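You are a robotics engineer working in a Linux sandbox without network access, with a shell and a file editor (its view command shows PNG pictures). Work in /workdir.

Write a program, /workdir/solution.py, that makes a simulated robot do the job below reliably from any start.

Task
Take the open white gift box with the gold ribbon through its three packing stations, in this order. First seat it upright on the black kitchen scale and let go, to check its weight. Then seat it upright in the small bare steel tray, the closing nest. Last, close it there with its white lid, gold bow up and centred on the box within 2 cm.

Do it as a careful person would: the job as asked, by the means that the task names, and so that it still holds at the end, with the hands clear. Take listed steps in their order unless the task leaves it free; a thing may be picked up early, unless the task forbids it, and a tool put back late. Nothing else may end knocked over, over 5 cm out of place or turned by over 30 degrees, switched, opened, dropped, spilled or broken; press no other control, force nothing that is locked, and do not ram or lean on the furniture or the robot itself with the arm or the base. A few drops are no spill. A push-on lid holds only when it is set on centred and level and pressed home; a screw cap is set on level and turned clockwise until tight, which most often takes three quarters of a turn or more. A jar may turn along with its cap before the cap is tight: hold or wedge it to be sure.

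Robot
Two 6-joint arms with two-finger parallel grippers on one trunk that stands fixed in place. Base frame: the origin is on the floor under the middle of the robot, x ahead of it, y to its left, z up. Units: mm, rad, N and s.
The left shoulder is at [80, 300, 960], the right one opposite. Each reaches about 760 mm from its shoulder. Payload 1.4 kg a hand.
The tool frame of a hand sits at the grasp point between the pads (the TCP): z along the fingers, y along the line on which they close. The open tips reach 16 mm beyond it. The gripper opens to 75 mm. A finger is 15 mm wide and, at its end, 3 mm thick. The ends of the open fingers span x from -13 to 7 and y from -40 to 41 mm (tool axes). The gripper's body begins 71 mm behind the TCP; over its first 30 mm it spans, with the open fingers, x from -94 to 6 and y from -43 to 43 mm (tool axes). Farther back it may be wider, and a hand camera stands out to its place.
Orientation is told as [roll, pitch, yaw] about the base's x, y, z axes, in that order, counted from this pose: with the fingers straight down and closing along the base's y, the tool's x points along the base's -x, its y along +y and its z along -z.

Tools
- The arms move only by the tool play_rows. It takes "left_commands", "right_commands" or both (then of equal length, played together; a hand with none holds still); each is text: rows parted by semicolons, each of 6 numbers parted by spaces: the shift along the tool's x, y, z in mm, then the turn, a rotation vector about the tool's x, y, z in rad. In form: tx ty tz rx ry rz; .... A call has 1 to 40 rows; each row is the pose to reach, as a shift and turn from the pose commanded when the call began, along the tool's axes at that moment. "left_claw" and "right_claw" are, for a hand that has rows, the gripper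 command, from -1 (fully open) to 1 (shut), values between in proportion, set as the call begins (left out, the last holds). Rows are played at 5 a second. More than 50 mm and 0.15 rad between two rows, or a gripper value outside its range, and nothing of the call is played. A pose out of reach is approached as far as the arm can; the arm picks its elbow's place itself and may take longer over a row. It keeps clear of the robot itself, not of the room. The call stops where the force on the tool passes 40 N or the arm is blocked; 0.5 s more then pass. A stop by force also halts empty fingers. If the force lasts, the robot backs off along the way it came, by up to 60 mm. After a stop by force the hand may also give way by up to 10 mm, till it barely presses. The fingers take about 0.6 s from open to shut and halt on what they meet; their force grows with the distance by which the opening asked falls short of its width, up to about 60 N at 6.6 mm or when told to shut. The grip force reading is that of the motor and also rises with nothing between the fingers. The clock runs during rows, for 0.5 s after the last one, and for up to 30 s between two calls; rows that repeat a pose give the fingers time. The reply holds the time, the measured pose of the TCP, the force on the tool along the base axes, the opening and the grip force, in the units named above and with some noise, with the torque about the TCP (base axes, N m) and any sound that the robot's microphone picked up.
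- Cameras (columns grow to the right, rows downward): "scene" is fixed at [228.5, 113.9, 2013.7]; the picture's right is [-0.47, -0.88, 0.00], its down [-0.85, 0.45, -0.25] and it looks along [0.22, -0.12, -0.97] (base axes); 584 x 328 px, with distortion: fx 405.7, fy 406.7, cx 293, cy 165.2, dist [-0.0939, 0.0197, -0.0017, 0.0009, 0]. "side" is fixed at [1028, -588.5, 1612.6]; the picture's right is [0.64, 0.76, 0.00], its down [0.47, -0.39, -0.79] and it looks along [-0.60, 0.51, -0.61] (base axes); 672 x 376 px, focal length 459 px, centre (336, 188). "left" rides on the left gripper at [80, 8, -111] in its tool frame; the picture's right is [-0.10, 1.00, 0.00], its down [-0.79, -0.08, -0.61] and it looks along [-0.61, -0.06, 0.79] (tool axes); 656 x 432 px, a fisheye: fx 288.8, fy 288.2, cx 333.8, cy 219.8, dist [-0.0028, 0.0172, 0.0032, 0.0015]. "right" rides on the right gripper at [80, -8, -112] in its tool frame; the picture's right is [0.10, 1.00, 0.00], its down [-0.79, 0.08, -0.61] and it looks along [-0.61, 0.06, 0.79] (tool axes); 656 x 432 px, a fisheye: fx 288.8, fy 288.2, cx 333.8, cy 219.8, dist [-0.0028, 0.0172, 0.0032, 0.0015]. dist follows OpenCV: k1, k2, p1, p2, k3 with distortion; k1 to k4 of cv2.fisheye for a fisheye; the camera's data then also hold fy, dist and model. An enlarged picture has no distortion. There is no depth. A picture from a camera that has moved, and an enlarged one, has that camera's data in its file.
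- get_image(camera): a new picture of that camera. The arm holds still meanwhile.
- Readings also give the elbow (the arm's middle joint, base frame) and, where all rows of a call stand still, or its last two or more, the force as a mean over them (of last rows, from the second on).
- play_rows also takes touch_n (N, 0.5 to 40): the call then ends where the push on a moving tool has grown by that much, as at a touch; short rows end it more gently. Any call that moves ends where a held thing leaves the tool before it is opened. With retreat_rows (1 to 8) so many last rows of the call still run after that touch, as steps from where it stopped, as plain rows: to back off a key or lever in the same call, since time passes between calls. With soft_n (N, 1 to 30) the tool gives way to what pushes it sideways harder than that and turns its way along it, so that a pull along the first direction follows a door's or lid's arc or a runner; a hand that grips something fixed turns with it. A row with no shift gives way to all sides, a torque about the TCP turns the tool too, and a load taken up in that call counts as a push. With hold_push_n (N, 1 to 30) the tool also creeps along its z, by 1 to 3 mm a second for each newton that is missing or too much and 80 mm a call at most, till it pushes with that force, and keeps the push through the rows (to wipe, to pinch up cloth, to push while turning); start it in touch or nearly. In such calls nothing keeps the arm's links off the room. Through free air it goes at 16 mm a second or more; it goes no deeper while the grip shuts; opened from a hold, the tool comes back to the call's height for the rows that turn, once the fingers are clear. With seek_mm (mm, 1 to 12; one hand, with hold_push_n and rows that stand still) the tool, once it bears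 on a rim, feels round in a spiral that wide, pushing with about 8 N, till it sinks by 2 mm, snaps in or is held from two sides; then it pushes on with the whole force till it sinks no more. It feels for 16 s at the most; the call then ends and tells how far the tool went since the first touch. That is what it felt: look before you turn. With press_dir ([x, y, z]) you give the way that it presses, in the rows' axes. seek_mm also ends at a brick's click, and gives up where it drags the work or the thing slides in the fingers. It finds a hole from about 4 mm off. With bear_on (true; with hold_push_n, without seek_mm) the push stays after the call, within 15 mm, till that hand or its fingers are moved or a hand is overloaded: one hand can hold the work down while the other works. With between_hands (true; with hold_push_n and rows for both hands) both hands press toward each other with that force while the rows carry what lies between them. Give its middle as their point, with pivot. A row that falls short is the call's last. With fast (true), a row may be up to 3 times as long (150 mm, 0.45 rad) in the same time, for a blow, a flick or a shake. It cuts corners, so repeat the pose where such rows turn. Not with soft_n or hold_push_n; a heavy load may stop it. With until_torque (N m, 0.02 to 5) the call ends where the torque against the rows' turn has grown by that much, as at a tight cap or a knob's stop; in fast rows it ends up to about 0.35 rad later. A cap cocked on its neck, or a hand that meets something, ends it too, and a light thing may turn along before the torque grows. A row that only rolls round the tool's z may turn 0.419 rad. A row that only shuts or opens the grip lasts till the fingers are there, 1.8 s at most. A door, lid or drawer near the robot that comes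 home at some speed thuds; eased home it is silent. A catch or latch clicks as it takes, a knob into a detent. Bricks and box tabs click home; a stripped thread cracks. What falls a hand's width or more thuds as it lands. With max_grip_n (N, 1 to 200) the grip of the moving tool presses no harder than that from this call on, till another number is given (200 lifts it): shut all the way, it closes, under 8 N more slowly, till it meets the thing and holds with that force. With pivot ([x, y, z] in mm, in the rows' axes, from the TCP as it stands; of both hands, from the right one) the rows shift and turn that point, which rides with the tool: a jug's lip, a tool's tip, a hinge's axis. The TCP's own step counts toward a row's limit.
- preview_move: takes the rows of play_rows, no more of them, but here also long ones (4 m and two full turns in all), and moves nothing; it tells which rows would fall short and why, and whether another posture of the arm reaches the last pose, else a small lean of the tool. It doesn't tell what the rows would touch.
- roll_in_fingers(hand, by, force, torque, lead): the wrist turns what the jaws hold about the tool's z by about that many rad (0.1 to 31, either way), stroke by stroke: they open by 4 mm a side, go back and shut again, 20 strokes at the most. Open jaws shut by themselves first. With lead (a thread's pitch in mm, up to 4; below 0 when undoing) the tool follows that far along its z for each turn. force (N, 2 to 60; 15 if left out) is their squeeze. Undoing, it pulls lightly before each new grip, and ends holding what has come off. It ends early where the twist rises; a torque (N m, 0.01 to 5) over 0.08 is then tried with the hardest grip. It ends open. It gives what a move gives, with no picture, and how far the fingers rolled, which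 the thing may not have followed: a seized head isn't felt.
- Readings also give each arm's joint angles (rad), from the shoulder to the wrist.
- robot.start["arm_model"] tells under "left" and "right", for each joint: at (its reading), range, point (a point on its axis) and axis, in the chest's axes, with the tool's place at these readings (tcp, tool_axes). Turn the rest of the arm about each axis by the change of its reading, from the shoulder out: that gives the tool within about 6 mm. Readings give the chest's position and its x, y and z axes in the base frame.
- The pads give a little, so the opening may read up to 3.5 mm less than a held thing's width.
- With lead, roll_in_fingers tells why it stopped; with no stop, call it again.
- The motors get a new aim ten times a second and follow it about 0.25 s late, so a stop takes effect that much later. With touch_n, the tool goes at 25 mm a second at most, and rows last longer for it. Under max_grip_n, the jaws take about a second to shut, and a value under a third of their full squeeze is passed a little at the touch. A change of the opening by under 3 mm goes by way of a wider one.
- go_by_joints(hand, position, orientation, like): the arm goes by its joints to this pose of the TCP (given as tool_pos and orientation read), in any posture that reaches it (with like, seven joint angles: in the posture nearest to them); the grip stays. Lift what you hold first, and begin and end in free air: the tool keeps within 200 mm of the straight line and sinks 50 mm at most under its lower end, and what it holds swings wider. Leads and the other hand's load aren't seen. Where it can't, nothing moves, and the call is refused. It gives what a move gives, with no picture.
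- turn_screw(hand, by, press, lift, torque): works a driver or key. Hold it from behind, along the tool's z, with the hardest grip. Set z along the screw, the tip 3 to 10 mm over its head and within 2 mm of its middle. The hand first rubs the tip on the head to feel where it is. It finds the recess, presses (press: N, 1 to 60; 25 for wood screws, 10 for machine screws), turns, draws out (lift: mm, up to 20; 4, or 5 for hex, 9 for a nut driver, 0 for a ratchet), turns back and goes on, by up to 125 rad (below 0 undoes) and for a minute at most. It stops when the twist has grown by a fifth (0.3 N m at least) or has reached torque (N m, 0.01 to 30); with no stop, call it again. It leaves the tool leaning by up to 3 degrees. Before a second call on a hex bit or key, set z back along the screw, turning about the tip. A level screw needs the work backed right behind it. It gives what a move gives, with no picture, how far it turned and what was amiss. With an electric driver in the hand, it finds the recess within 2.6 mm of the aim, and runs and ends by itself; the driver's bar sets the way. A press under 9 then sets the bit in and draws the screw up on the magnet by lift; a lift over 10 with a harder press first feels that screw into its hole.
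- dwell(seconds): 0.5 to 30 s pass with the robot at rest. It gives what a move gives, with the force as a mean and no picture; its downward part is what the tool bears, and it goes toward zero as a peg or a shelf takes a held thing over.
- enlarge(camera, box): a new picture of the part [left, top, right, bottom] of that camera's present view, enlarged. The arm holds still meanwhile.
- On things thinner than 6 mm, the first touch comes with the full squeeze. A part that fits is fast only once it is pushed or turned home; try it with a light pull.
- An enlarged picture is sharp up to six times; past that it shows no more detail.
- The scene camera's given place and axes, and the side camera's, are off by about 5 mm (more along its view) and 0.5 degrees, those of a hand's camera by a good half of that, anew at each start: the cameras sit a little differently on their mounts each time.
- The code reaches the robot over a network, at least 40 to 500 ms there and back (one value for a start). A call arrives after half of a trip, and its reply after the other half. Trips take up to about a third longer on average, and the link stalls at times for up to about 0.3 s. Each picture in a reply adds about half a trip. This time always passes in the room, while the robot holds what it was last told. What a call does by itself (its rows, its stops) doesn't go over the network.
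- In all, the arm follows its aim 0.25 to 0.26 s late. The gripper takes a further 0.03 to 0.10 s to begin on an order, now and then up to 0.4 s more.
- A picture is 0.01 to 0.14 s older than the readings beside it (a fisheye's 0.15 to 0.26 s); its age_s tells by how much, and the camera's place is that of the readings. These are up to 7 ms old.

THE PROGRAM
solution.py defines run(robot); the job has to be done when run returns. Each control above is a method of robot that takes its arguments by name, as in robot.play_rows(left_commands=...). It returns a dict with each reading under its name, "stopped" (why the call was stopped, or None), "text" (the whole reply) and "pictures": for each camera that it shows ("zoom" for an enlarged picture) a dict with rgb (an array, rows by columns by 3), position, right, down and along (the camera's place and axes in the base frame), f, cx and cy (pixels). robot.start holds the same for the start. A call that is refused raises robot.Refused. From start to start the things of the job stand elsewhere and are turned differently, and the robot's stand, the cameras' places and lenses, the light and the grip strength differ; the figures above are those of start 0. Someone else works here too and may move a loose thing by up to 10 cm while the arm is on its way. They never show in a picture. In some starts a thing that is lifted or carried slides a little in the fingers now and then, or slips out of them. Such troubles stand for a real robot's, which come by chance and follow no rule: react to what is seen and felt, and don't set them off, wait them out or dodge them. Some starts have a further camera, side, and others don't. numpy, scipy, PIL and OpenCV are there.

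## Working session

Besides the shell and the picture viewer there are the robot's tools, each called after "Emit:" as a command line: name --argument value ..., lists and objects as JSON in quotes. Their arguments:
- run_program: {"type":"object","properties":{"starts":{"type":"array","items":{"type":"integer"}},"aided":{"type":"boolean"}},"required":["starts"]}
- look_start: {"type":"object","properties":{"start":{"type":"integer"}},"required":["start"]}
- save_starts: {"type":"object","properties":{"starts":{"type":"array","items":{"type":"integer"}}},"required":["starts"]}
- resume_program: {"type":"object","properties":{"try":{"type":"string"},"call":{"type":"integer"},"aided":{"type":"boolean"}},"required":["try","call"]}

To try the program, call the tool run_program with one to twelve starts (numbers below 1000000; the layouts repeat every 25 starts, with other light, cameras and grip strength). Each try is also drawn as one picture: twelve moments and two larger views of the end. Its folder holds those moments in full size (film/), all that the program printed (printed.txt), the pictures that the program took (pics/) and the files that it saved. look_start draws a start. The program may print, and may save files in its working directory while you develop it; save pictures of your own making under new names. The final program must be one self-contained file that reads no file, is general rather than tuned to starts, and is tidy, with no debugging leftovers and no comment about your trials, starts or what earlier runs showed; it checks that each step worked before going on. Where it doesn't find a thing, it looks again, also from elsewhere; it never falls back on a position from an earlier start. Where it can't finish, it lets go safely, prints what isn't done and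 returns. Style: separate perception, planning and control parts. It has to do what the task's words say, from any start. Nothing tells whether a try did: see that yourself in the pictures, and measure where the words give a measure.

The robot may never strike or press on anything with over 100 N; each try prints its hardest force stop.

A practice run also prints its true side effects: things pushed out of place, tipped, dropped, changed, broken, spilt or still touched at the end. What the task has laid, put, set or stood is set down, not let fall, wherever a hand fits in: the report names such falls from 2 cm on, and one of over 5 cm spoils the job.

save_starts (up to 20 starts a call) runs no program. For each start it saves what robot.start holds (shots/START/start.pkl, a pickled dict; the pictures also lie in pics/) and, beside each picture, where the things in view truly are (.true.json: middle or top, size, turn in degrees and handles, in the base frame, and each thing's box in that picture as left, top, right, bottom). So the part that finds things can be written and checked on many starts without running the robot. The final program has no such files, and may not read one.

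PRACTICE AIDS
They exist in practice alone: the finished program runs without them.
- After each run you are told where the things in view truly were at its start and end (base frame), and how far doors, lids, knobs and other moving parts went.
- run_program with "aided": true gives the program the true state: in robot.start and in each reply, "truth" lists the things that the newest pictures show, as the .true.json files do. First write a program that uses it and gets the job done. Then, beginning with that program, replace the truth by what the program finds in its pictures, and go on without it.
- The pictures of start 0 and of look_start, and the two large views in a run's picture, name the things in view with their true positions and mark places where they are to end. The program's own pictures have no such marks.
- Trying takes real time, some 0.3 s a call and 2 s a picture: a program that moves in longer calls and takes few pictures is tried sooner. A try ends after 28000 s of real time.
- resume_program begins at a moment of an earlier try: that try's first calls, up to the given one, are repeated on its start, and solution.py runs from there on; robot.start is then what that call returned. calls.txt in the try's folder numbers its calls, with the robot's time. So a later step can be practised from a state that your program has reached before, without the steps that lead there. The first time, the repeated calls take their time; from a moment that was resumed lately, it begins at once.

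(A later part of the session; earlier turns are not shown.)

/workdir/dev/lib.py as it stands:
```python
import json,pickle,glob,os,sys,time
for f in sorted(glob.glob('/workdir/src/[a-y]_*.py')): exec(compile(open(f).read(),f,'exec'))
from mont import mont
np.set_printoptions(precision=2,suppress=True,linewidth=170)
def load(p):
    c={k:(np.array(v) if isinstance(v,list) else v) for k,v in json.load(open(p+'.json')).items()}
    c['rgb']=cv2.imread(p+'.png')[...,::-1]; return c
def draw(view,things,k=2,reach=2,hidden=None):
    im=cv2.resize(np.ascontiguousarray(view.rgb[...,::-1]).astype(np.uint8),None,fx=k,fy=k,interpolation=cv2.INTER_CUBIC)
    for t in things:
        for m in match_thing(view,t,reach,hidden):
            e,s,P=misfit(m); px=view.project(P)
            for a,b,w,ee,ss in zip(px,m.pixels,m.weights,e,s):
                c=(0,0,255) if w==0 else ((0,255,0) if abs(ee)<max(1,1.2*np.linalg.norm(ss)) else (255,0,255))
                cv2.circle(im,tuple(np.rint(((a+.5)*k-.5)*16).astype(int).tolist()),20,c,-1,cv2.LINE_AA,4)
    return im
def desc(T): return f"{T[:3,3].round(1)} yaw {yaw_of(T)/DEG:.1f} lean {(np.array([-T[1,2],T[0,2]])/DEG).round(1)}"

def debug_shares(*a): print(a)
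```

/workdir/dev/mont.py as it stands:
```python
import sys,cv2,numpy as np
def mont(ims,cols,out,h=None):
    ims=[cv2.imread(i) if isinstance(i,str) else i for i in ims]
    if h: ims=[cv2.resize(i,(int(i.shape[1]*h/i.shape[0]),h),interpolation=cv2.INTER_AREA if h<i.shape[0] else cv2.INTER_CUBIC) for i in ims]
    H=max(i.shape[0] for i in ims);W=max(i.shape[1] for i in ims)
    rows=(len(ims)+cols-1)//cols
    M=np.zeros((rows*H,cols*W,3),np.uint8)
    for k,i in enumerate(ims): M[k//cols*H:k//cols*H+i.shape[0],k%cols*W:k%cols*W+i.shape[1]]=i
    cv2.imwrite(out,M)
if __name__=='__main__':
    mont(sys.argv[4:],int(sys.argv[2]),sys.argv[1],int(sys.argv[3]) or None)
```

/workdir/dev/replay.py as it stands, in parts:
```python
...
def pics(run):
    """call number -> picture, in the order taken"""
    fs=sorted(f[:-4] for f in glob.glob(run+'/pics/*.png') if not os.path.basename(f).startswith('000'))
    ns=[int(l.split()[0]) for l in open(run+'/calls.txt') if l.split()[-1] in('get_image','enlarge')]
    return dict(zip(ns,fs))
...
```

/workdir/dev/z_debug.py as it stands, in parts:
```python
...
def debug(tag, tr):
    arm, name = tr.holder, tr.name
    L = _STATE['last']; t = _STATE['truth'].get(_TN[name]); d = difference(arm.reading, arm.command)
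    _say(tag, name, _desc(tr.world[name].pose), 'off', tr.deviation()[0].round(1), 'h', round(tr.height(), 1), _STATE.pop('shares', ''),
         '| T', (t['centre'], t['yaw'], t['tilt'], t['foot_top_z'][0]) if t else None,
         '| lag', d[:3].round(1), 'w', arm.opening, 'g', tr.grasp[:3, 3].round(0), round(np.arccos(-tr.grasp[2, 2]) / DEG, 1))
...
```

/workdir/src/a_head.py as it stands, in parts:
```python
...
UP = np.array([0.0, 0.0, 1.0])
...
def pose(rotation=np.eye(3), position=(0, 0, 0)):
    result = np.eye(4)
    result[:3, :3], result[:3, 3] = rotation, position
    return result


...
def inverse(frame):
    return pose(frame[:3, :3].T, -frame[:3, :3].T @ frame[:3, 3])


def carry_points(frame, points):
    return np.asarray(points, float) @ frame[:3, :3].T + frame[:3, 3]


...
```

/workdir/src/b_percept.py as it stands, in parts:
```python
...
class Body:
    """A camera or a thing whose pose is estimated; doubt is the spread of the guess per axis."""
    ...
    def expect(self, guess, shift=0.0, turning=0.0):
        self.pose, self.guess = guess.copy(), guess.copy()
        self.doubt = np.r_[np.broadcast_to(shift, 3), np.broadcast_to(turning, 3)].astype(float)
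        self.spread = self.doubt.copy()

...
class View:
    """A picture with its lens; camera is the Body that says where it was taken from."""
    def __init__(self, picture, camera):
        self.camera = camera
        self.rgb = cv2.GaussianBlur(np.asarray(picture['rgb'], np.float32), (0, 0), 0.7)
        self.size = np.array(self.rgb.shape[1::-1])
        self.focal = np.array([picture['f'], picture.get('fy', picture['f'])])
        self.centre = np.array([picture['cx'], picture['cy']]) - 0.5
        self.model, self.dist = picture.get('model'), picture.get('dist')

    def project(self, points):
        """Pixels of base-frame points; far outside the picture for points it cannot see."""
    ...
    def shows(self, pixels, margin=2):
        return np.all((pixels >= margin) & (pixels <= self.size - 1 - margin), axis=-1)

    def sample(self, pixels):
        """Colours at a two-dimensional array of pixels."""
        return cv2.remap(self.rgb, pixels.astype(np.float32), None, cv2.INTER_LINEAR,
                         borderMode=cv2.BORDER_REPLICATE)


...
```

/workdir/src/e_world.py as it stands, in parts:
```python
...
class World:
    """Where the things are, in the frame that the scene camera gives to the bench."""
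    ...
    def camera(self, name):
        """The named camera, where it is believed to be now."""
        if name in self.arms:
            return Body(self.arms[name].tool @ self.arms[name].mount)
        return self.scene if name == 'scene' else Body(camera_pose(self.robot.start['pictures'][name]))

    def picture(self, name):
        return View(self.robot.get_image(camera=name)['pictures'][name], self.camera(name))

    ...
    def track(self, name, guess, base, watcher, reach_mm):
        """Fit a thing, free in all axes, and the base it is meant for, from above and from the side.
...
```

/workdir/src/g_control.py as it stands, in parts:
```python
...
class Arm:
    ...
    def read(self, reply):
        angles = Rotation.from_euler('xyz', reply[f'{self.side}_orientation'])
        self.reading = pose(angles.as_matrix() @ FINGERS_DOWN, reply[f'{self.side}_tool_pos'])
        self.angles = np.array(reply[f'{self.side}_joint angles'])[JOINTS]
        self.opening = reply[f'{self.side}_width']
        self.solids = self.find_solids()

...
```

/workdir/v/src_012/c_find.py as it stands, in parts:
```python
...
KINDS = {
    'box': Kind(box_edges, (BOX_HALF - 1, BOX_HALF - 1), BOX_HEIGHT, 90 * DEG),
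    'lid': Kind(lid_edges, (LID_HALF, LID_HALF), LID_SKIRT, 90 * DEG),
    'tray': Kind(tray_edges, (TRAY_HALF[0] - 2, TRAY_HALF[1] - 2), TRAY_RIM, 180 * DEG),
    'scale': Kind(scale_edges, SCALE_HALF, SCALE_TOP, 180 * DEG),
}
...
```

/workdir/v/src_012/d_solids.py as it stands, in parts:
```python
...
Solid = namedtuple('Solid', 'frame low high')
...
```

View /workdir/v/m.png

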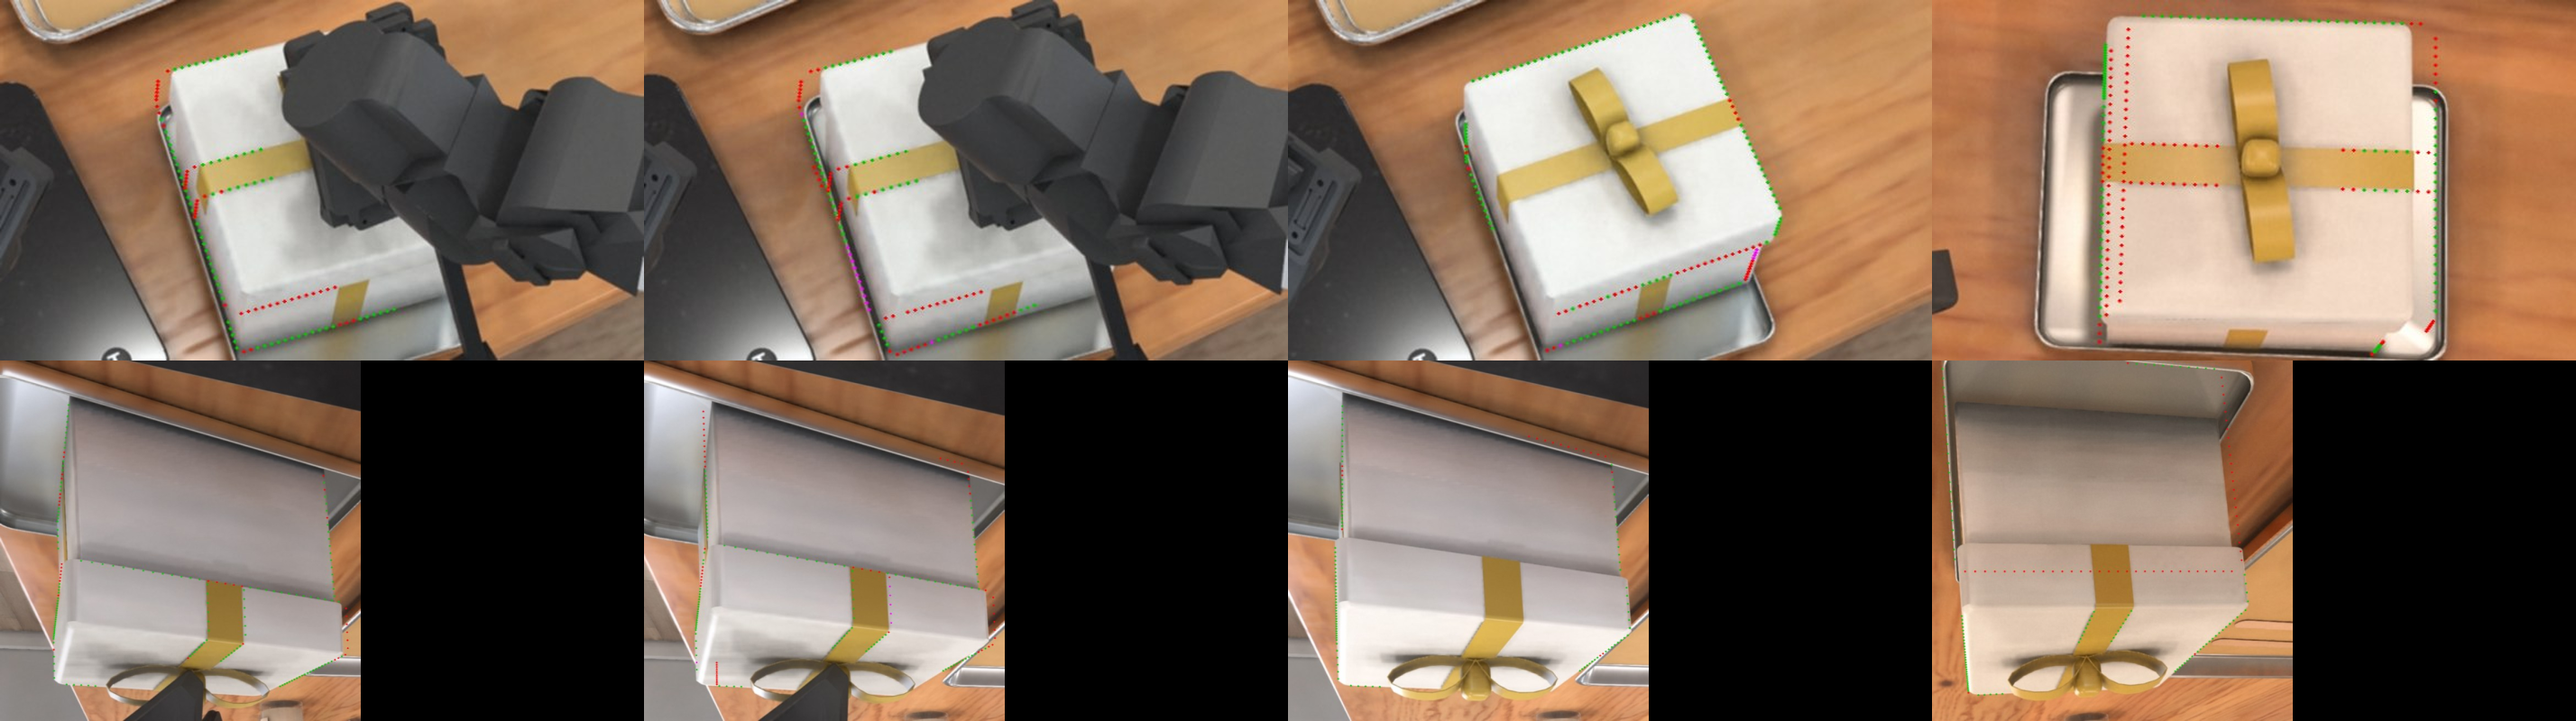

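```bash
cd /workdir; cat dev/replay.py dev/t14.py; cat src/d_solids.py; ls runs | sed 's/_start.*//' | uniq -c | tr '\n' ' '; ls runs/015_start18/pics | head -8; nproc; free -g | head -2; df -h . | tail -1
```

```text
from lib import *
def pics(run):
    """call number -> picture, in the order taken"""
    fs=sorted(f[:-4] for f in glob.glob(run+'/pics/*.png') if not os.path.basename(f).startswith('000'))
    ns=[int(l.split()[0]) for l in open(run+'/calls.txt') if l.split()[-1] in('get_image','enlarge')]
    return dict(zip(ns,fs))
def wire(im,view,solids,k=1,col=(0,255,255)):
    for s in solids:
        s=Solid(*s)
        C=np.stack(np.meshgrid(*[(0,1)]*3,indexing='ij'),-1).reshape(-1,3)
        for a in range(8):
            for b in range(a):
                if np.abs(C[a]-C[b]).sum()==1:
                    t=np.linspace(0,1,8)[:,None]
                    P=view.project(carry_points(s.frame,s.low+(C[a]*(1-t)+C[b]*t)*(s.high-s.low)))
                    if P.min()>-5e3 and P.max()<5e3: cv2.polylines(im,[np.rint((P+.5)*k-.5).astype(np.int32)],False,col,1,cv2.LINE_AA)
    return im
if __name__=='__main__':
    run=sys.argv[1]; F=pickle.load(open(run+'/fits.pkl','rb')); P=pics(run); ims=[]
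    for n in map(int,sys.argv[2:]):
        f=[f for f in F if any(p[0]==n for p in f['pairs'])][-1]; p=[p for p in f['pairs'] if p[0]==n][0]
        pic=load(P[n]); v=View(pic,Body(f['after'][p[1]][0]))
        im=cv2.resize((255*(pic['rgb'][...,::-1]/255)**0.6).astype(np.uint8),None,fx=1.5,fy=1.5,interpolation=cv2.INTER_CUBIC)
        ims.append(wire(im,v,f['arms'],1.5))
    mont(ims,2,'v/m.png')
from replay import *
run='runs/'+sys.argv[1]; F=pickle.load(open(run+'/fits.pkl','rb')); P=pics(run); ims=[]
for n in map(int,sys.argv[2:]):
    fs=[f for f in F if len(f['pairs'])==4 and f['pairs'][1][0]==n]
    f=max(fs,key=lambda f:sum(f['result'])); p=f['pairs']
    S=Body(f['after'][p[0][1]][0]); C=Body(f['before'][p[1][1]][0],0.5,0.1*DEG)
    L=Body(f['after'][p[0][2]][0],3,2*DEG,lid_edges); B=Body(f['after'][p[2][2]][0],(5,5,5),3*DEG,box_edges)
    vs=[View(load(P[p[0][0]]),S),View(load(P[n]),C)]
    arms=[Solid(*s) for s in f['arms']]
    def hidden(view,thing,pts):
        eye=view.camera.pose[:3,3]
        oth=thing_solids('lid',L.pose)[1:]+thing_solids('box',B.pose) if thing is L else thing_solids('lid',L.pose)+thing_solids('tray',f['known']['tray'])
        return behind(oth,eye,pts,1.5)|behind(arms,eye,pts,5)
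    r=fit([(v,t) for t in (L,B) for v in vs],6,hidden)
    d=inverse(B.pose)@L.pose; d=min(quarter_turns(d),key=lambda o:abs(yaw_of(o)))
    print(n,np.round(r,2),'box',desc(B.pose),'rel',desc(d),'z',carry_points(d,[(-67,-67,0),(67,-67,0),(-67,67,0),(67,67,0)])[:,2]-97)
    im=cv2.rotate(draw(vs[1],[],2),cv2.ROTATE_180); ims.append(im[:int(im.shape[0]*.6)])
mont(ims,2,'v/m.png')

# ================================================================ geometry: solids

# A cuboid between the corners low and high of its frame.
Solid = namedtuple('Solid', 'frame low high')
THING_SOLIDS = {
    'box': [((-BOX_HALF, -BOX_HALF, 0), (BOX_HALF, BOX_HALF, BOX_HEIGHT))],
    'lid': [((-LID_HALF, -LID_HALF, 0), (LID_HALF, LID_HALF, LID_SKIRT)),
            ((-47, -14, LID_SKIRT), (47, 14, BOW_TOP))],
    'tray': [((-TRAY_HALF[0], y - 1, 0), (TRAY_HALF[0], y + 1, TRAY_RIM)) for y in (-69, 69)]
            + [((x - 1, -TRAY_HALF[1], 0), (x + 1, TRAY_HALF[1], TRAY_RIM)) for x in (-99, 99)],
    'scale': [((-SCALE_HALF[0], -SCALE_HALF[1], 0), (*SCALE_HALF, SCALE_TOP))],
}
BENCH_SOLID = Solid(pose(), np.array([BENCH_AREA[0][0], -1500, 0]), np.array([1500, 1500, BENCH_Z]))


def thing_solids(name, frame):
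    return [Solid(frame, np.array(low), np.array(high)) for low, high in THING_SOLIDS[name]]


def finger_solids(tool, opening):
    solids = []
    for back, thickness, low_z, high_z in ((-15, 7, -12, 16), (-45, 15, -42, -12), (-94, 28, -78, -42)):
        for side in (-1, 1):
            near, far = sorted((side * opening / 2, side * (opening / 2 + thickness)))
            solids.append(Solid(tool, np.array([back, near, low_z]), np.array([7, far, high_z])))
    return solids


def hand_solids(tool):
    """The gripper's body, its motor, and the hand camera with its stalk."""
    return [Solid(tool, np.array(low), np.array(high)) for low, high in (
        ((-94, -50, -101), (6, 50, -71)), ((-76, -33, -175), (-11, 33, -101)),
        ((62, -26, -142), (104, 26, -108)), ((-11, -14, -150), (62, 14, -120)))]


def link_solid(start, end, radius):
    along = unit(end - start)
    across = unit(np.cross(along, (0.1, 1.0, 0.0)))
    frame = pose(np.column_stack([along, across, np.cross(along, across)]), start)
    length = np.linalg.norm(end - start)
    return Solid(frame, np.full(3, -radius), np.array([length + radius, radius, radius]))


def clearance(solids, others):
    """Roughly the smallest gap between two sets of solids."""
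    grid = np.stack(np.meshgrid(*[np.linspace(0, 1, 4)] * 3), axis=-1).reshape(-1, 3)
    points = np.vstack([carry_points(s.frame, s.low + grid * (s.high - s.low)) for s in solids])
    gap = np.inf
    for other in others:
        local = carry_points(inverse(other.frame), points)
        gap = min(gap, np.linalg.norm(local - np.clip(local, other.low, other.high), axis=1).min())
    return gap


def behind(solids, eye, points, margin):
    """Which of the points the solids hide from eye."""
    hidden = np.zeros(len(points), bool)
    for solid in solids:
        origin = carry_points(inverse(solid.frame), eye)
        rays = (points - eye) @ solid.frame[:3, :3] + 1e-9
        crossings = np.stack([(solid.low - margin - origin) / rays,
                              (solid.high + margin - origin) / rays])
        enter, leave = crossings.min(axis=0).max(axis=1), crossings.max(axis=0).min(axis=1)
        hidden |= (enter < leave) & (enter > 0) & (enter < 1)
    return hidden

      1 003       1 004       1 005       2 006       1 007       1 008       2 009       2 010       6 011      12 012       6 013       8 014      12 015 000_left.json
000_left.png
000_right.json
000_right.png
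000_scene.json
000_scene.png
000_side.json
000_side.png
2
               total        used        free      shared  buff/cache   available
Mem:               3           0           3           0           0           3
/dev/vda        252G  4.9G   77G   6% /
```

```bash
cd /workdir; cat dev/lib.py; ls runs/015_start18/pics | sed -n 9,16p; grep -h 'watch\|done' runs/012_start0/debug.txt | tail -3 | cut -c1-220;  grep -h 'watch\|done' runs/014_start9/debug.txt | tail -3 | cut -c1-220
```

```text
import json,pickle,glob,os,sys,time
for f in sorted(glob.glob('/workdir/src/[a-y]_*.py')): exec(compile(open(f).read(),f,'exec'))
from mont import mont
np.set_printoptions(precision=2,suppress=True,linewidth=170)
def load(p):
    c={k:(np.array(v) if isinstance(v,list) else v) for k,v in json.load(open(p+'.json')).items()}
    c['rgb']=cv2.imread(p+'.png')[...,::-1]; return c
def draw(view,things,k=2,reach=2,hidden=None):
    im=cv2.resize(np.ascontiguousarray(view.rgb[...,::-1]).astype(np.uint8),None,fx=k,fy=k,interpolation=cv2.INTER_CUBIC)
    for t in things:
        for m in match_thing(view,t,reach,hidden):
            e,s,P=misfit(m); px=view.project(P)
            for a,b,w,ee,ss in zip(px,m.pixels,m.weights,e,s):
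                c=(0,0,255) if w==0 else ((0,255,0) if abs(ee)<max(1,1.2*np.linalg.norm(ss)) else (255,0,255))
                cv2.circle(im,tuple(np.rint(((a+.5)*k-.5)*16).astype(int).tolist()),20,c,-1,cv2.LINE_AA,4)
    return im
def desc(T): return f"{T[:3,3].round(1)} yaw {yaw_of(T)/DEG:.1f} lean {(np.array([-T[1,2],T[0,2]])/DEG).round(1)}"

def debug_shares(*a): print(a)
006_scene.json
006_scene.png
007_zoom.json
007_zoom.png
008_scene.json
008_scene.png
009_zoom.json
009_zoom.png
[446] watch lid [ 573.6  -40.1 1025. ] y169.2 l[ 1.7 -2.9] off [0.8 0. ] h 40.0 [0.95 0.91 0.98 0.85]x1 | T ([576.0, -41.0, 1049.0], 170.0, 3, 1019.0) | lag [-1.6 -4.6  0.3] w 16.6 g [ 9.  3. 41.] 49.0
[449] watch lid [ 587.3  -29.9 1014. ] y169.2 l[ 0.7 -2. ] off [2.  2.8] h 29.0 [0.82 0.93 0.98 0.78]x1 | T ([590.0, -31.0, 1038.0], 170.0, 1, 1010.0) | lag [ 0.6 -2.5 16.7] w 16.8 g [ 9.  4. 41.] 50.2
[454] watch lid [ 587.2  -29.9 1013.8] y169.3 l[ 0.6 -1.9] off [1.5 2.8] h 28.8 [0.81 0.94 0.99 0.78]x1 | T ([590.0, -31.0, 1038.0], 170.0, 1, 1010.0) | lag [ 0.7 -2.7 16.2] w 16.8 g [ 9.  4. 41.] 50.4grep: runs/012_start0/debug.txt: No such file or directory
```

```bash
cd /workdir; ls -d runs/01[2-4]* | tr '\n' ' '; cat > dev/t15.py <<'E'
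"""dataset of track calls with truth"""
from replay import *
import re
def dataset(runs):
    D=[]
    for run in runs:
        if not os.path.exists(run+'/fits.pkl'): continue
        F=pickle.load(open(run+'/fits.pkl','rb')); P=pics(run); T={}; offs={}
        for l in open(run+'/debug.txt'):
            m=re.match(r'\[(\d+)\] (watch|done) (\w+) .*\| T \(\[(.*?)\], (.*?), (.*?), (.*?)\) \| lag.* w ([\d.]+) g',l)
            if m: T[int(m[1])]=(m[2],np.array(eval(m[4])),float(m[5]),float(m[6]))
        calls={}
        for f in F:
            p=f['pairs']
            if len(p)==4 and p[0][2]==p[1][2] and p[2][2]==p[3][2] and p[0][0]==p[2][0] and p[0][0]!=p[1][0]: calls.setdefault(p[1][0],[]).append(f)
        for n,fs in calls.items():
            f=fs[0]; p=f['pairs']; name,base=p[0][3][:-6],p[2][3][:-6]
            old=max(enumerate(fs),key=lambda e:sum(e[1]['result'])-0.05*e[0])[1]
            D.append(dict(run=os.path.basename(run),n=n,name=name,base=base,pics=(P[p[0][0]],P[n]),scene=f['before'][p[0][1]][0],camera=f['before'][p[1][1]][0],
                guess=f['before'][p[0][2]][0],under=f['before'][p[2][2]][0],reach=f['reach'],known=f['known'],arms=f['arms'],truth=T.get(n),
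                old=(old['after'][p[0][2]][0],old['after'][p[2][2]][0],old['result'])))
    # frame offset per run and station, from well-fitted frames
    for key in {(d['run'],d['name'],d['base']) for d in D}:
        G=[d for d in D if (d['run'],d['name'],d['base'])==key]; name=key[1]
        c={'lid':26,'box':48.5}[name]
        near=[d for d in G if d['truth'] and np.linalg.norm(d['guess'][:2,3]-d['under'][:2,3])<60]
        good=[d for d in near if min(d['old'][2][:2])>0.8] or near
        off=np.median([carry_points(d['old'][0],UP*c)-d['truth'][1] for d in good],0) if good else None
        for d in G: d['off']=off; d['near']=any(d is e for e in near) or np.linalg.norm(d['guess'][:2,3]-d['under'][:2,3])<60; d['good']=len(good)
    return D
if __name__=='__main__':
    D=dataset(sorted(sum((glob.glob(f'runs/{r}_*') for r in sys.argv[1:]),[])))
    pickle.dump(D,open('v/tracks.pkl','wb'))
    for name,base in (('box','scale'),('box','tray'),('lid','box')):
        G=[d for d in D if (d['name'],d['base'])==(name,base) and d['near'] and d['truth'] and d['off'] is not None]
        c={'lid':26,'box':48.5}[name]
        e=np.array([np.linalg.norm(carry_points(d['old'][0],UP*c)-d['truth'][1]-d['off']) for d in G])
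        g=np.array([np.linalg.norm(carry_points(d['guess'],UP*c)-d['truth'][1]-d['off']) for d in G])
        print(name,base,len(G),'err pct',np.percentile(e,[50,75,90,95,99]),'>4:',(e>4).sum(),'guess',np.percentile(g,[50,75,90,95,99]))
E
python3 dev/t15.py 012 013 014 015
```

```text
runs/012_start1 runs/012_start10 runs/012_start11 runs/012_start12 runs/012_start13 runs/012_start14 runs/012_start16 runs/012_start17 runs/012_start3 runs/012_start4 runs/012_start8 runs/012_start9 runs/013_start11 runs/013_start12 runs/013_start13 runs/013_start14 runs/013_start16 runs/013_start9 runs/014_start11 runs/014_start12 runs/014_start13 runs/014_start14 runs/014_start16 runs/014_start18 runs/014_start19 runs/014_start9 box scale 179 err pct [0.49 0.7  0.92 1.32 4.08] >4: 3 guess [ 1.05  2.14  5.78  8.27 10.45]
box tray 270 err pct [ 0.54  0.76  1.64  3.51 12.9 ] >4: 13 guess [ 1.16  2.27  7.19 10.78 17.42]
lid box 1244 err pct [ 0.75  1.38  4.65  7.75 34.49] >4: 137 guess [ 1.15  2.13  5.94  8.33 29.43]
```

```bash
cd /workdir; cat > dev/t16.py <<'E'
"""evaluate World.track on logged calls: t16.py name base [step] [tag]"""
from replay import *
import multiprocessing as mp
cv2.setNumThreads(1)
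LAST={}
def debug_shares(*a): LAST['s']=a
import lib; lib.debug_shares=debug_shares
class FakeArm:
    side='hand'; mount=np.eye(4)
    def __init__(s,d): s.solids=[Solid(*x) for x in d['arms']]
    def learn(s,T): s.T=T
def setup(d):
    w=World.__new__(World); w.scene=Body(d['scene']); w.calibrated=True
    w.things={n:Body(T,edges=KINDS[n].edges) for n,T in d['known'].items()}
    w.things[d['base']].expect(d['under'])
    a=FakeArm(d); w.arms={'hand':a}
    views={'scene':View(load(d['pics'][0]),w.scene),'hand':View(load(d['pics'][1]),Body(d['camera']))}
    w.enlarged=lambda cam,*a:views[cam]
    return w,a,views
def error(d,T): return carry_points(T,UP*{'lid':26,'box':48.5}[d['name']])-d['truth'][1]-d['off']
def one(d):
    w,a,views=setup(d); t=time.process_time()
    seen=w.track(d['name'],d['guess'],d['base'],a,d['reach'])
    return dict(seen=seen,pose=w[d['name']].pose,under=w[d['base']].pose,shares=LAST['s'],t=time.process_time()-t)
def select(name,base):
    D=pickle.load(open('v/tracks.pkl','rb'))
    return [d for d in D if (d['name'],d['base'])==(name,base) and d['near'] and d['truth'] and d['off'] is not None]
if __name__=='__main__':
    G=select(*sys.argv[1:3]); step=int(sys.argv[3]) if len(sys.argv)>3 else 1
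    G=[d for i,d in enumerate(G) if i%step==0 or np.linalg.norm(error(d,d['old'][0]))>4]
    with mp.Pool(2) as p: R=p.map(one,G,chunksize=4)
    pickle.dump((G,R),open(f'v/res_{sys.argv[4] if len(sys.argv)>4 else "x"}.pkl','wb'))
    e=np.array([np.linalg.norm(error(d,r['pose'])) for d,r in zip(G,R)]); o=np.array([np.linalg.norm(error(d,d['old'][0])) for d in G])
    print(len(G),'new',np.percentile(e,[50,75,90,95]),'>4:',(e>4).sum(),'>8:',(e>8).sum(),'| old',np.percentile(o,[50,75,90,95]),(o>4).sum(),(o>8).sum())
    print('thing unseen',sum(not r['seen'][0] for r in R),'base unseen',sum(not r['seen'][1] for r in R),'time',np.mean([r['t'] for r in R]).round(2))
    from collections import Counter
    print(Counter(d['run'] for d,x in zip(G,e) if x>4).most_common())
E
export OMP_NUM_THREADS=1 OPENBLAS_NUM_THREADS=1; time python3 dev/t16.py lid box 8 base
```

```text
275 new [ 3.87  6.86 15.07 33.08] >4: 137 >8: 62 | old [ 3.87  6.86 15.07 33.08] 137 62
thing unseen 0 base unseen 0 time 0.64
[('014_start18', 27), ('015_start23', 27), ('014_start12', 19), ('014_start19', 18), ('014_start11', 14), ('015_start20', 9), ('015_start22', 8), ('015_start18', 7), ('012_start10', 3), ('014_start9', 2), ('012_start13', 1), ('014_start16', 1), ('015_start19', 1)]
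real	1m33.823s
user	3m2.077s
sys	0m0.945s
```

```bash
cd /workdir; cat > dev/t17.py <<'E'
from t16 import *
G,R=pickle.load(open(f'v/res_{sys.argv[1]}.pkl','rb')); lim=float(sys.argv[2]); per=int(sys.argv[3]); from collections import Counter; C=Counter()
for d,r in zip(G,R):
    e=error(d,r['pose'])
    if np.linalg.norm(e)>lim:
        C[d['run']]+=1
        if C[d['run']]<=per: print(d['run'],d['n'],'good',d['good'],'h',round(d['truth'][1][2]-1011),'err',e.round(0),'guess',error(d,d['guess']).round(0),'reach',d['reach'],np.round(r['shares'][0],2),r['shares'][1])
E
python3 dev/t17.py base 4 5
```

```text
012_start10 116 good 13 h 52 err [-0.  9.  1.] guess [-1.  1. -3.] reach 14 [0.32 0.92 0.65 0.88] 4
012_start10 131 good 13 h 41 err [0. 6. 0.] guess [ 0. -0. -0.] reach 8 [0.48 0.96 0.62 0.89] 4
012_start10 146 good 13 h 4 err [0. 4. 1.] guess [-0. -0. -1.] reach 5 [0.54 0.91 0.5  0.74] 4
012_start13 489 good 27 h 1 err [ 1.  0. -4.] guess [-0.  0. -0.] reach 5 [0.98 0.97 0.   0.95] 2
014_start11 306 good 80 h 32 err [ 2. -2. -5.] guess [-0. -0. -1.] reach 6 [0.63 0.83 0.8  0.77] 4
014_start11 319 good 80 h 12 err [ 3. -1. -4.] guess [0. 1. 1.] reach 6 [0.64 0.82 0.79 0.78] 4
014_start11 334 good 80 h 15 err [ 1. -2. -4.] guess [-1.  0.  0.] reach 6 [0.7  0.84 0.75 0.8 ] 1
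014_start11 349 good 80 h 16 err [ 3. -1. -4.] guess [1. 0. 1.] reach 6 [0.68 0.84 0.73 0.8 ] 1
014_start11 358 good 80 h 16 err [ 1. -2. -4.] guess [-0. -0. -0.] reach 6 [0.58 0.85 0.84 0.81] 4
014_start12 339 good 73 h 43 err [-1.  5.  2.] guess [-1.  2.  1.] reach 6 [0.8  0.79 0.68 0.81] 1
014_start12 342 good 73 h 36 err [-1. 10.  2.] guess [-0.  6.  1.] reach 6 [0.82 0.77 0.57 0.75] 1
014_start12 345 good 73 h 52 err [-0.  6.  3.] guess [-0.  9.  2.] reach 14 [0.75 0.86 0.6  0.82] 1
014_start12 348 good 73 h 35 err [-1.  9.  2.] guess [-1.  5.  2.] reach 8 [0.84 0.8  0.62 0.76] 1
014_start12 351 good 73 h 35 err [-1. 12.  3.] guess [-1.  9.  2.] reach 6 [0.76 0.67 0.6  0.79] 1
014_start16 690 good 149 h 56 err [-3.  2.  3.] guess [-0. -0. -2.] reach 14 [0.75 0.81 0.98 0.93] 1
014_start18 137 good 66 h 9 err [1. 6. 1.] guess [-0.  2. -1.] reach 6 [0.69 0.83 0.32 0.9 ] 1
014_start18 140 good 66 h 50 err [ 1. 11.  2.] guess [2. 4. 2.] reach 14 [0.73 0.87 0.68 0.86] 1
014_start18 178 good 66 h 12 err [0. 5. 2.] guess [ 0.  1. -0.] reach 6 [0.72 0.87 0.25 0.86] 1
014_start18 181 good 66 h 46 err [ 2. 11.  1.] guess [0. 7. 1.] reach 14 [0.75 0.8  0.28 0.97] 1
014_start18 208 good 66 h 13 err [0. 6. 2.] guess [ 1.  2. -1.] reach 6 [0.73 0.83 0.25 0.88] 1
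014_start19 153 good 88 h 8 err [-1.  4.  1.] guess [-0.  0.  1.] reach 6 [0.96 0.89 0.   0.65] 4
014_start19 156 good 88 h 49 err [-1.  7.  2.] guess [-1.  4.  1.] reach 14 [0.94 0.78 0.   0.98] 1
014_start19 171 good 88 h 50 err [-1.  7.  2.] guess [0. 4. 1.] reach 14 [0.88 0.83 0.   0.98] 1
014_start19 183 good 88 h 55 err [-1.  7.  1.] guess [-0.  4.  0.] reach 14 [0.91 0.83 0.   0.98] 1
014_start19 195 good 88 h 48 err [-0.  6.  2.] guess [0. 3. 1.] reach 14 [0.93 0.84 0.   0.95] 1
014_start9 297 good 92 h 13 err [ 0.  2. -4.] guess [ 0.  1. -1.] reach 6 [0.71 0.88 0.9  0.78] 2
014_start9 347 good 92 h 10 err [ 0.  2. -4.] guess [ 0.  1. -4.] reach 14 [0.65 0.91 0.95 0.78] 4
015_start18 169 good 15 h 11 err [1. 6. 1.] guess [ 1.  0. -1.] reach 6 [0.67 0.84 0.57 0.9 ] 1
015_start18 172 good 15 h 0 err [ 1.  9. -0.] guess [0. 6. 1.] reach 6 [0.57 0.79 0.45 0.72] 4
015_start18 175 good 15 h 39 err [ 2. 15.  3.] guess [ 1. 10.  0.] reach 10 [0.7  0.7  0.55 0.9 ] 1
015_start18 210 good 15 h 10 err [ 2.  6. -2.] guess [-1.  2. -0.] reach 6 [0.66 0.86 0.62 0.89] 4
015_start18 213 good 15 h 1 err [ 1.  6. -3.] guess [ 1.  7. -3.] reach 6 [0.66 0.89 0.68 0.87] 1
015_start19 327 good 19 h 16 err [ 0.  5. -1.] guess [-0. -0. -1.] reach 6 [0.72 0.9  0.   0.7 ] 4
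015_start20 150 good 19 h 48 err [-0. -7. -1.] guess [ 0. -0.  2.] reach 10 [0.53 0.79 0.99 0.95] 4
015_start20 153 good 19 h 47 err [ 4. -7. -1.] guess [ 0. -7. -2.] reach 8 [0.64 0.67 0.99 0.95] 2
015_start20 156 good 19 h 42 err [  5. -10.  -2.] guess [ 3. -7. -1.] reach 6 [0.78 0.65 1.   0.97] 3
015_start20 159 good 19 h 43 err [  7. -13.  -2.] guess [  5. -10.  -2.] reach 6 [0.72 0.62 0.99 0.97] 3
015_start20 172 good 19 h 45 err [ 3. -6. -2.] guess [1. 0. 2.] reach 10 [0.49 0.66 1.   0.96] 4
015_start22 142 good 9 h 62 err [-4.  7. 10.] guess [-11.  -1.   7.] reach 14 [0.85 0.57 0.   0.91] 4
015_start22 145 good 9 h 37 err [-5.  8. 10.] guess [-5.  6. 12.] reach 6 [0.9  0.57 0.   0.93] 4
015_start22 148 good 9 h 32 err [-3.  9.  2.] guess [-5.  9. 10.] reach 6 [0.65 0.81 0.25 0.93] 2
015_start22 151 good 9 h 48 err [-3.  9.  2.] guess [-2.  9.  1.] reach 6 [0.81 0.92 0.   0.94] 1
015_start22 154 good 9 h 41 err [-2.  9.  1.] guess [-3.  9.  1.] reach 6 [0.79 0.81 0.   0.94] 1
015_start23 122 good 2 h 66 err [-3. 30.  1.] guess [ 1. 17.  2.] reach 14 [0.68 0.61 0.   0.89] 4
015_start23 125 good 2 h 46 err [-5. 34.  3.] guess [-4. 29.  2.] reach 6 [0.46 0.64 0.65 0.84] 4
015_start23 128 good 2 h 44 err [-5. 39.  2.] guess [-4. 34.  1.] reach 6 [0.37 0.53 0.5  0.85] 4
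015_start23 192 good 2 h 62 err [-3. 28.  1.] guess [ 0. 16.  5.] reach 14 [0.72 0.66 0.   0.9 ] 1
015_start23 195 good 2 h 46 err [-5. 32.  2.] guess [-3. 28.  2.] reach 6 [0.45 0.68 0.95 0.87] 4
```

```bash
cd /workdir; cat > dev/t18.py <<'E'
from t16 import *
D=pickle.load(open('v/tracks.pkl','rb')); ims=[]; which=sys.argv[1]
for a in sys.argv[2:]:
    run,n=a.split(':'); d=next(d for d in D if d['run']==run and d['n']==int(n))
    w,arm,views=setup(d); seen=w.track(d['name'],d['guess'],d['base'],arm,d['reach'])
    print(a,seen,np.round(LAST['s'][0],2),LAST['s'][1:],error(d,w[d['name']].pose).round(1) if d['truth'] else None)
    for c in ('scene','hand'):
        if which in (c,'both'): ims.append(draw(views[c],[w[d['name']]] if c=='scene' and which=='scene' else [w[d['name']],w[d['base']]],1,2,w.hidden))
for i,im in enumerate(ims): cv2.imwrite(f'v/p{i}.jpg',im)
os.system(f'python3 dev/mont.py v/m.png 4 400 '+' '.join(f'v/p{i}.jpg' for i in range(len(ims))))
E
python3 dev/t18.py scene 012_start10:116 014_start12:342 014_start18:140 014_start19:156 015_start20:150 015_start22:142 014_start11:306 014_start9:297
```

```text
012_start10:116 (np.True_, np.True_) [0.32 0.92 0.65 0.88] (4,) [-0.   9.1  0.7]
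014_start12:342 (np.True_, np.True_) [0.82 0.77 0.57 0.75] (1,) [-1.   9.6  1.8]
014_start18:140 (np.True_, np.True_) [0.73 0.87 0.68 0.86] (1,) [ 1.3 11.4  2.5]
014_start19:156 (np.True_, np.True_) [0.94 0.78 0.   0.98] (1,) [-1.4  7.4  2.1]
015_start20:150 (np.True_, np.True_) [0.53 0.79 0.99 0.95] (4,) [-0.2 -6.7 -1.1]
015_start22:142 (np.True_, np.True_) [0.85 0.57 0.   0.91] (4,) [-4.4  6.7 10. ]
014_start11:306 (np.True_, np.True_) [0.63 0.83 0.8  0.77] (4,) [ 1.7 -1.9 -4.6]
014_start9:297 (np.True_, np.True_) [0.71 0.88 0.9  0.78] (2,) [ 0.5  1.5 -4.1]
```

View /workdir/v/m.png

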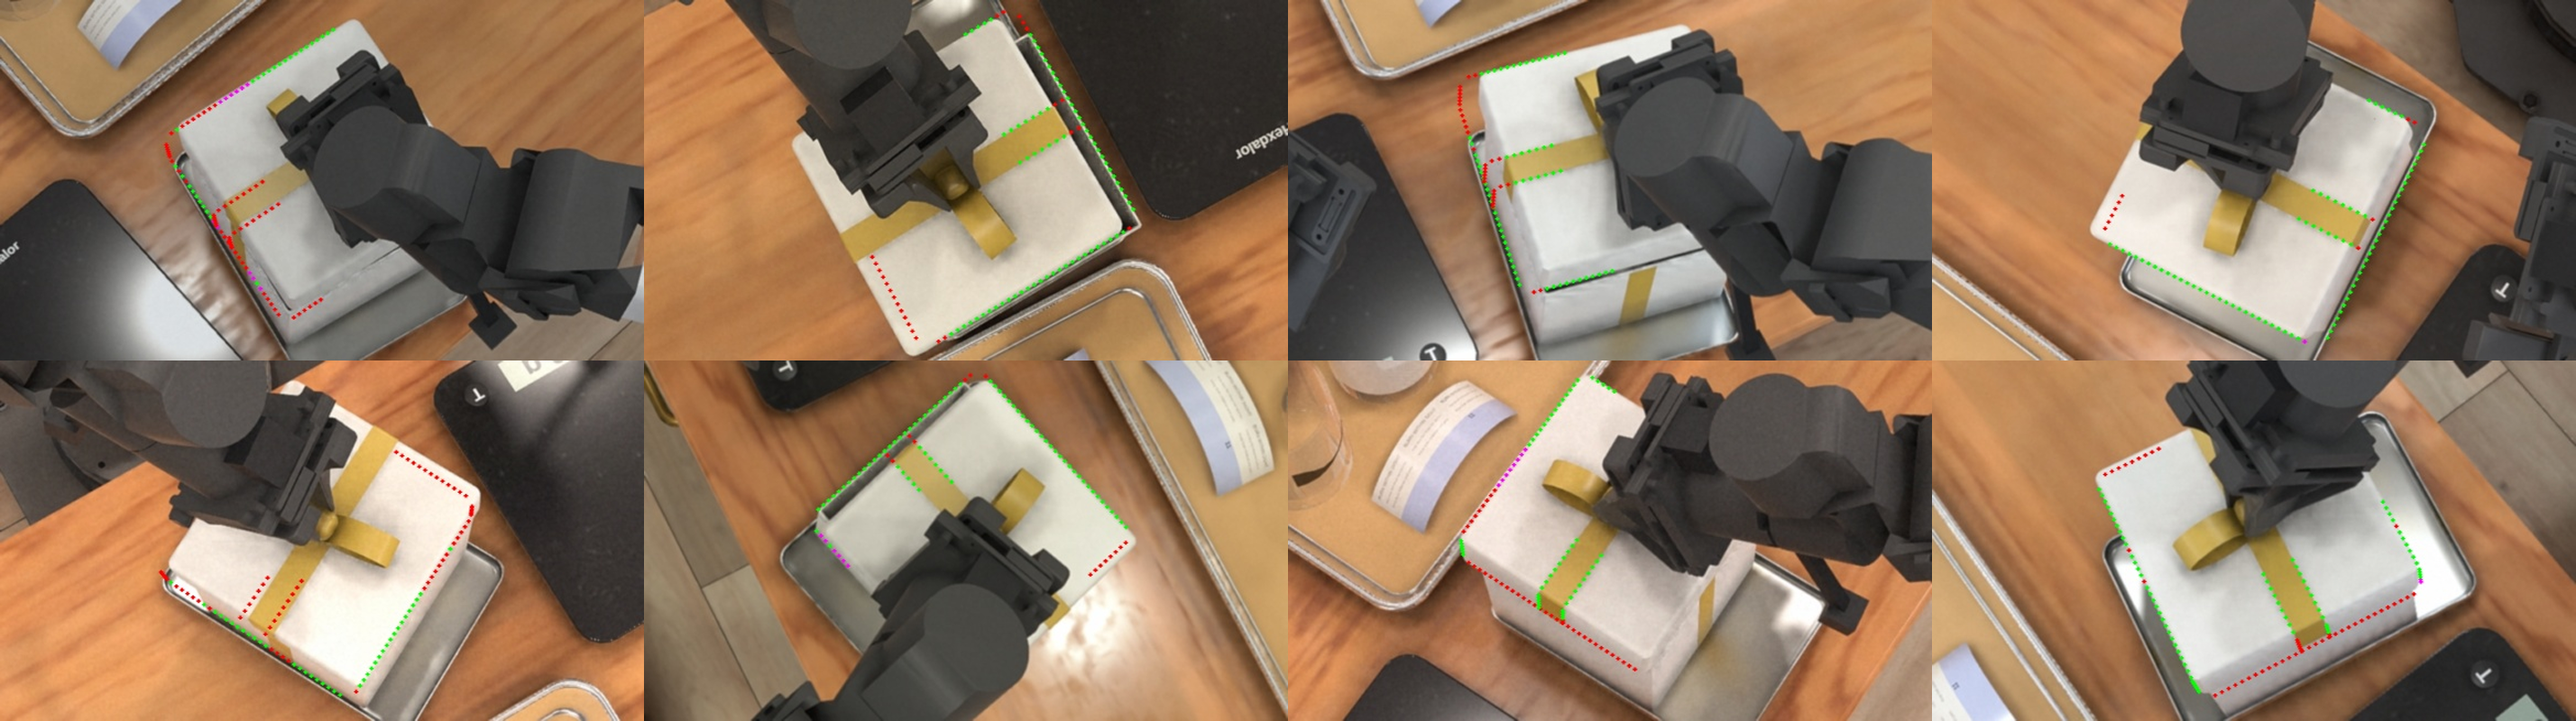

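```bash
cd /workdir; python3 - <<'E'
p='src/b_percept.py'; s=open(p).read()
s=s.replace("""        self.model, self.dist = picture.get('model'), picture.get('dist')
""","""        self.model, self.dist = picture.get('model'), picture.get('dist')
        self.free = np.ones(self.rgb.shape[:2], np.uint8)
""")
s=s.replace('''    def sample(self, pixels):''','''    def without(self, things, width_mm):
        """The same view, in which the edges of these things are on offer to no other."""
        view, eye = copy(self), self.camera.pose[:3, 3]
        view.free = self.free.copy()
        for thing in things:
            width = max(round(width_mm * self.focal[0] / np.linalg.norm(thing.pose[:3, 3] - eye)), 2)
            for edge in thing.edges(carry_points(inverse(thing.pose), eye)):
                ends = self.project(carry_points(thing.pose, [edge.start, edge.end]))
                if ends.min() > -1e3:
                    cv2.line(view.free, *np.rint(ends).astype(int).tolist(), 0, width)
        return view

    def offers(self, pixels):
        """At which of a two-dimensional array of pixels an edge may be looked for."""
        return self.shows(pixels) * cv2.remap(self.free, pixels.astype(np.float32), None, cv2.INTER_NEAREST)

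    def sample(self, pixels):''')
open(p,'w').write(s)
E
export OMP_NUM_THREADS=1 OPENBLAS_NUM_THREADS=1; time X=1 PAR="dict(exit0=2)" python3 dev/t16.py lid box 8 a;  python3 dev/t17.py a 4 3
```

```text
275 new [0.88 1.95 4.77 5.73] >4: 39 >8: 2 | old [ 3.87  6.86 15.07 33.08] 137 62
thing unseen 0 base unseen 0 time 3.98
[('014_start11', 9), ('014_start19', 9), ('015_start23', 9), ('014_start18', 7), ('015_start18', 2), ('012_start10', 1), ('014_start9', 1), ('015_start20', 1)]
012_start10 131 good 13 h 41 err [0. 4. 0.] guess [ 0. -0. -0.] reach 8 [0.53 0.95 0.62 0.89] 7
014_start11 349 good 80 h 16 err [ 1. -1. -4.] guess [1. 0. 1.] reach 6 [0.82 0.87 0.79 0.8 ] 7
014_start11 358 good 80 h 16 err [ 1. -1. -4.] guess [-0. -0. -0.] reach 6 [0.73 0.87 0.83 0.81] 7
014_start11 370 good 80 h 16 err [ 1. -2. -4.] guess [-0. -0.  1.] reach 6 [0.83 0.87 0.65 0.8 ] 7
014_start18 140 good 66 h 50 err [-0. -6. -0.] guess [2. 4. 2.] reach 14 [0.78 0.88 0.71 0.98] 7
014_start18 181 good 66 h 46 err [-0. -5. -1.] guess [0. 7. 1.] reach 14 [0.81 0.84 0.57 0.97] 7
014_start18 254 good 66 h 44 err [1. 7. 1.] guess [ 1.  6. -0.] reach 14 [0.76 0.85 0.32 0.97] 7
014_start19 231 good 88 h 49 err [-1.  6.  2.] guess [-0.  4.  1.] reach 14 [0.91 0.76 0.   0.97] 7
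014_start19 243 good 88 h 48 err [-0.  6.  1.] guess [-0.  4. -2.] reach 14 [0.94 0.86 0.   0.91] 7
014_start19 258 good 88 h 51 err [-0.  6.  2.] guess [1. 3. 2.] reach 14 [0.91 0.79 0.   0.99] 7
014_start9 297 good 92 h 13 err [ 0.  1. -4.] guess [ 0.  1. -1.] reach 6 [0.75 0.87 1.   0.73] 7
015_start18 172 good 15 h 0 err [1. 5. 1.] guess [0. 6. 1.] reach 6 [0.62 0.84 0.57 0.81] 7
015_start18 213 good 15 h 1 err [ 1.  6. -3.] guess [ 1.  7. -3.] reach 6 [0.67 0.89 0.65 0.87] 7
015_start20 279 good 19 h 66 err [1. 1. 5.] guess [ 2. -4.  4.] reach 14 [0.91 0.91 0.99 0.98] 7
015_start23 128 good 2 h 44 err [ 0.  5. -1.] guess [-4. 34.  1.] reach 6 [0.45 0.95 1.   0.85] 7
015_start23 198 good 2 h 46 err [-0.  5. -1.] guess [-3. 34.  0.] reach 6 [0.4  0.94 0.98 0.82] 7
015_start23 201 good 2 h 46 err [-0.  5. -1.] guess [-5. 39.  1.] reach 6 [0.5  0.95 0.97 0.85] 7
real	9m20.347s
user	18m20.824s
sys	0m1.750s
```

```bash
cd /workdir; export OMP_NUM_THREADS=1 OPENBLAS_NUM_THREADS=1; X=1 PAR="dict(exit0=2)" python3 dev/t18.py both 014_start19:231 014_start18:140 014_start11:349 015_start23:128; python3 - <<'E'
import sys; sys.path.insert(0,'dev')
from t16 import *
G,R=pickle.load(open('v/res_a.pkl','rb'))
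for run,n in (('014_start19',231),('014_start18',140),('014_start11',349),('015_start23',128)):
    d,r=next((d,r) for d,r in zip(G,R) if d['run']==run and d['n']==n)
    print(run,n,[(round(o[0]),error(d,o[2]).round(0).astype(int).tolist()) for o in r['all']])
E
```

```text
014_start19:231 (np.True_, np.True_) [0.91 0.76 0.   0.97] (7, 6) [-0.5  6.   1.9]
014_start18:140 (np.True_, np.True_) [0.78 0.88 0.71 0.98] (7, 6) [-0.3 -6.3 -0.2]
014_start11:349 (np.True_, np.True_) [0.82 0.87 0.79 0.8 ] (7, 3) [ 0.8 -1.5 -3.8]
015_start23:128 (np.True_, np.True_) [0.45 0.95 1.   0.85] (7, 1) [ 0.2  5.  -1.3]
014_start19 231 [(222, [-1, 6, 2]), (222, [-1, 6, 2]), (222, [-1, 6, 2]), (222, [-1, 6, 2]), (218, [-1, 6, 2]), (222, [-1, 6, 2]), (222, [-1, 6, 2])]
014_start18 140 [(260, [0, -1, 1]), (262, [1, 5, 1]), (241, [1, 8, 2]), (259, [0, -1, 1]), (233, [0, -1, 0]), (242, [1, 8, 2]), (290, [0, -6, 0])]
014_start11 349 [(166, [3, -2, -4]), (161, [3, -1, -4]), (210, [1, -1, -4]), (223, [1, -1, -4]), (159, [2, -1, -4]), (165, [3, -1, -4]), (169, [3, -3, -4])]
015_start23 128 [(270, [0, 5, -1]), (270, [0, 5, -1]), (63, [-3, 44, -4]), (74, [-4, 42, 0]), (83, [-8, 46, 10]), (85, [-4, 42, 0]), (270, [0, 5, -1])]
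```

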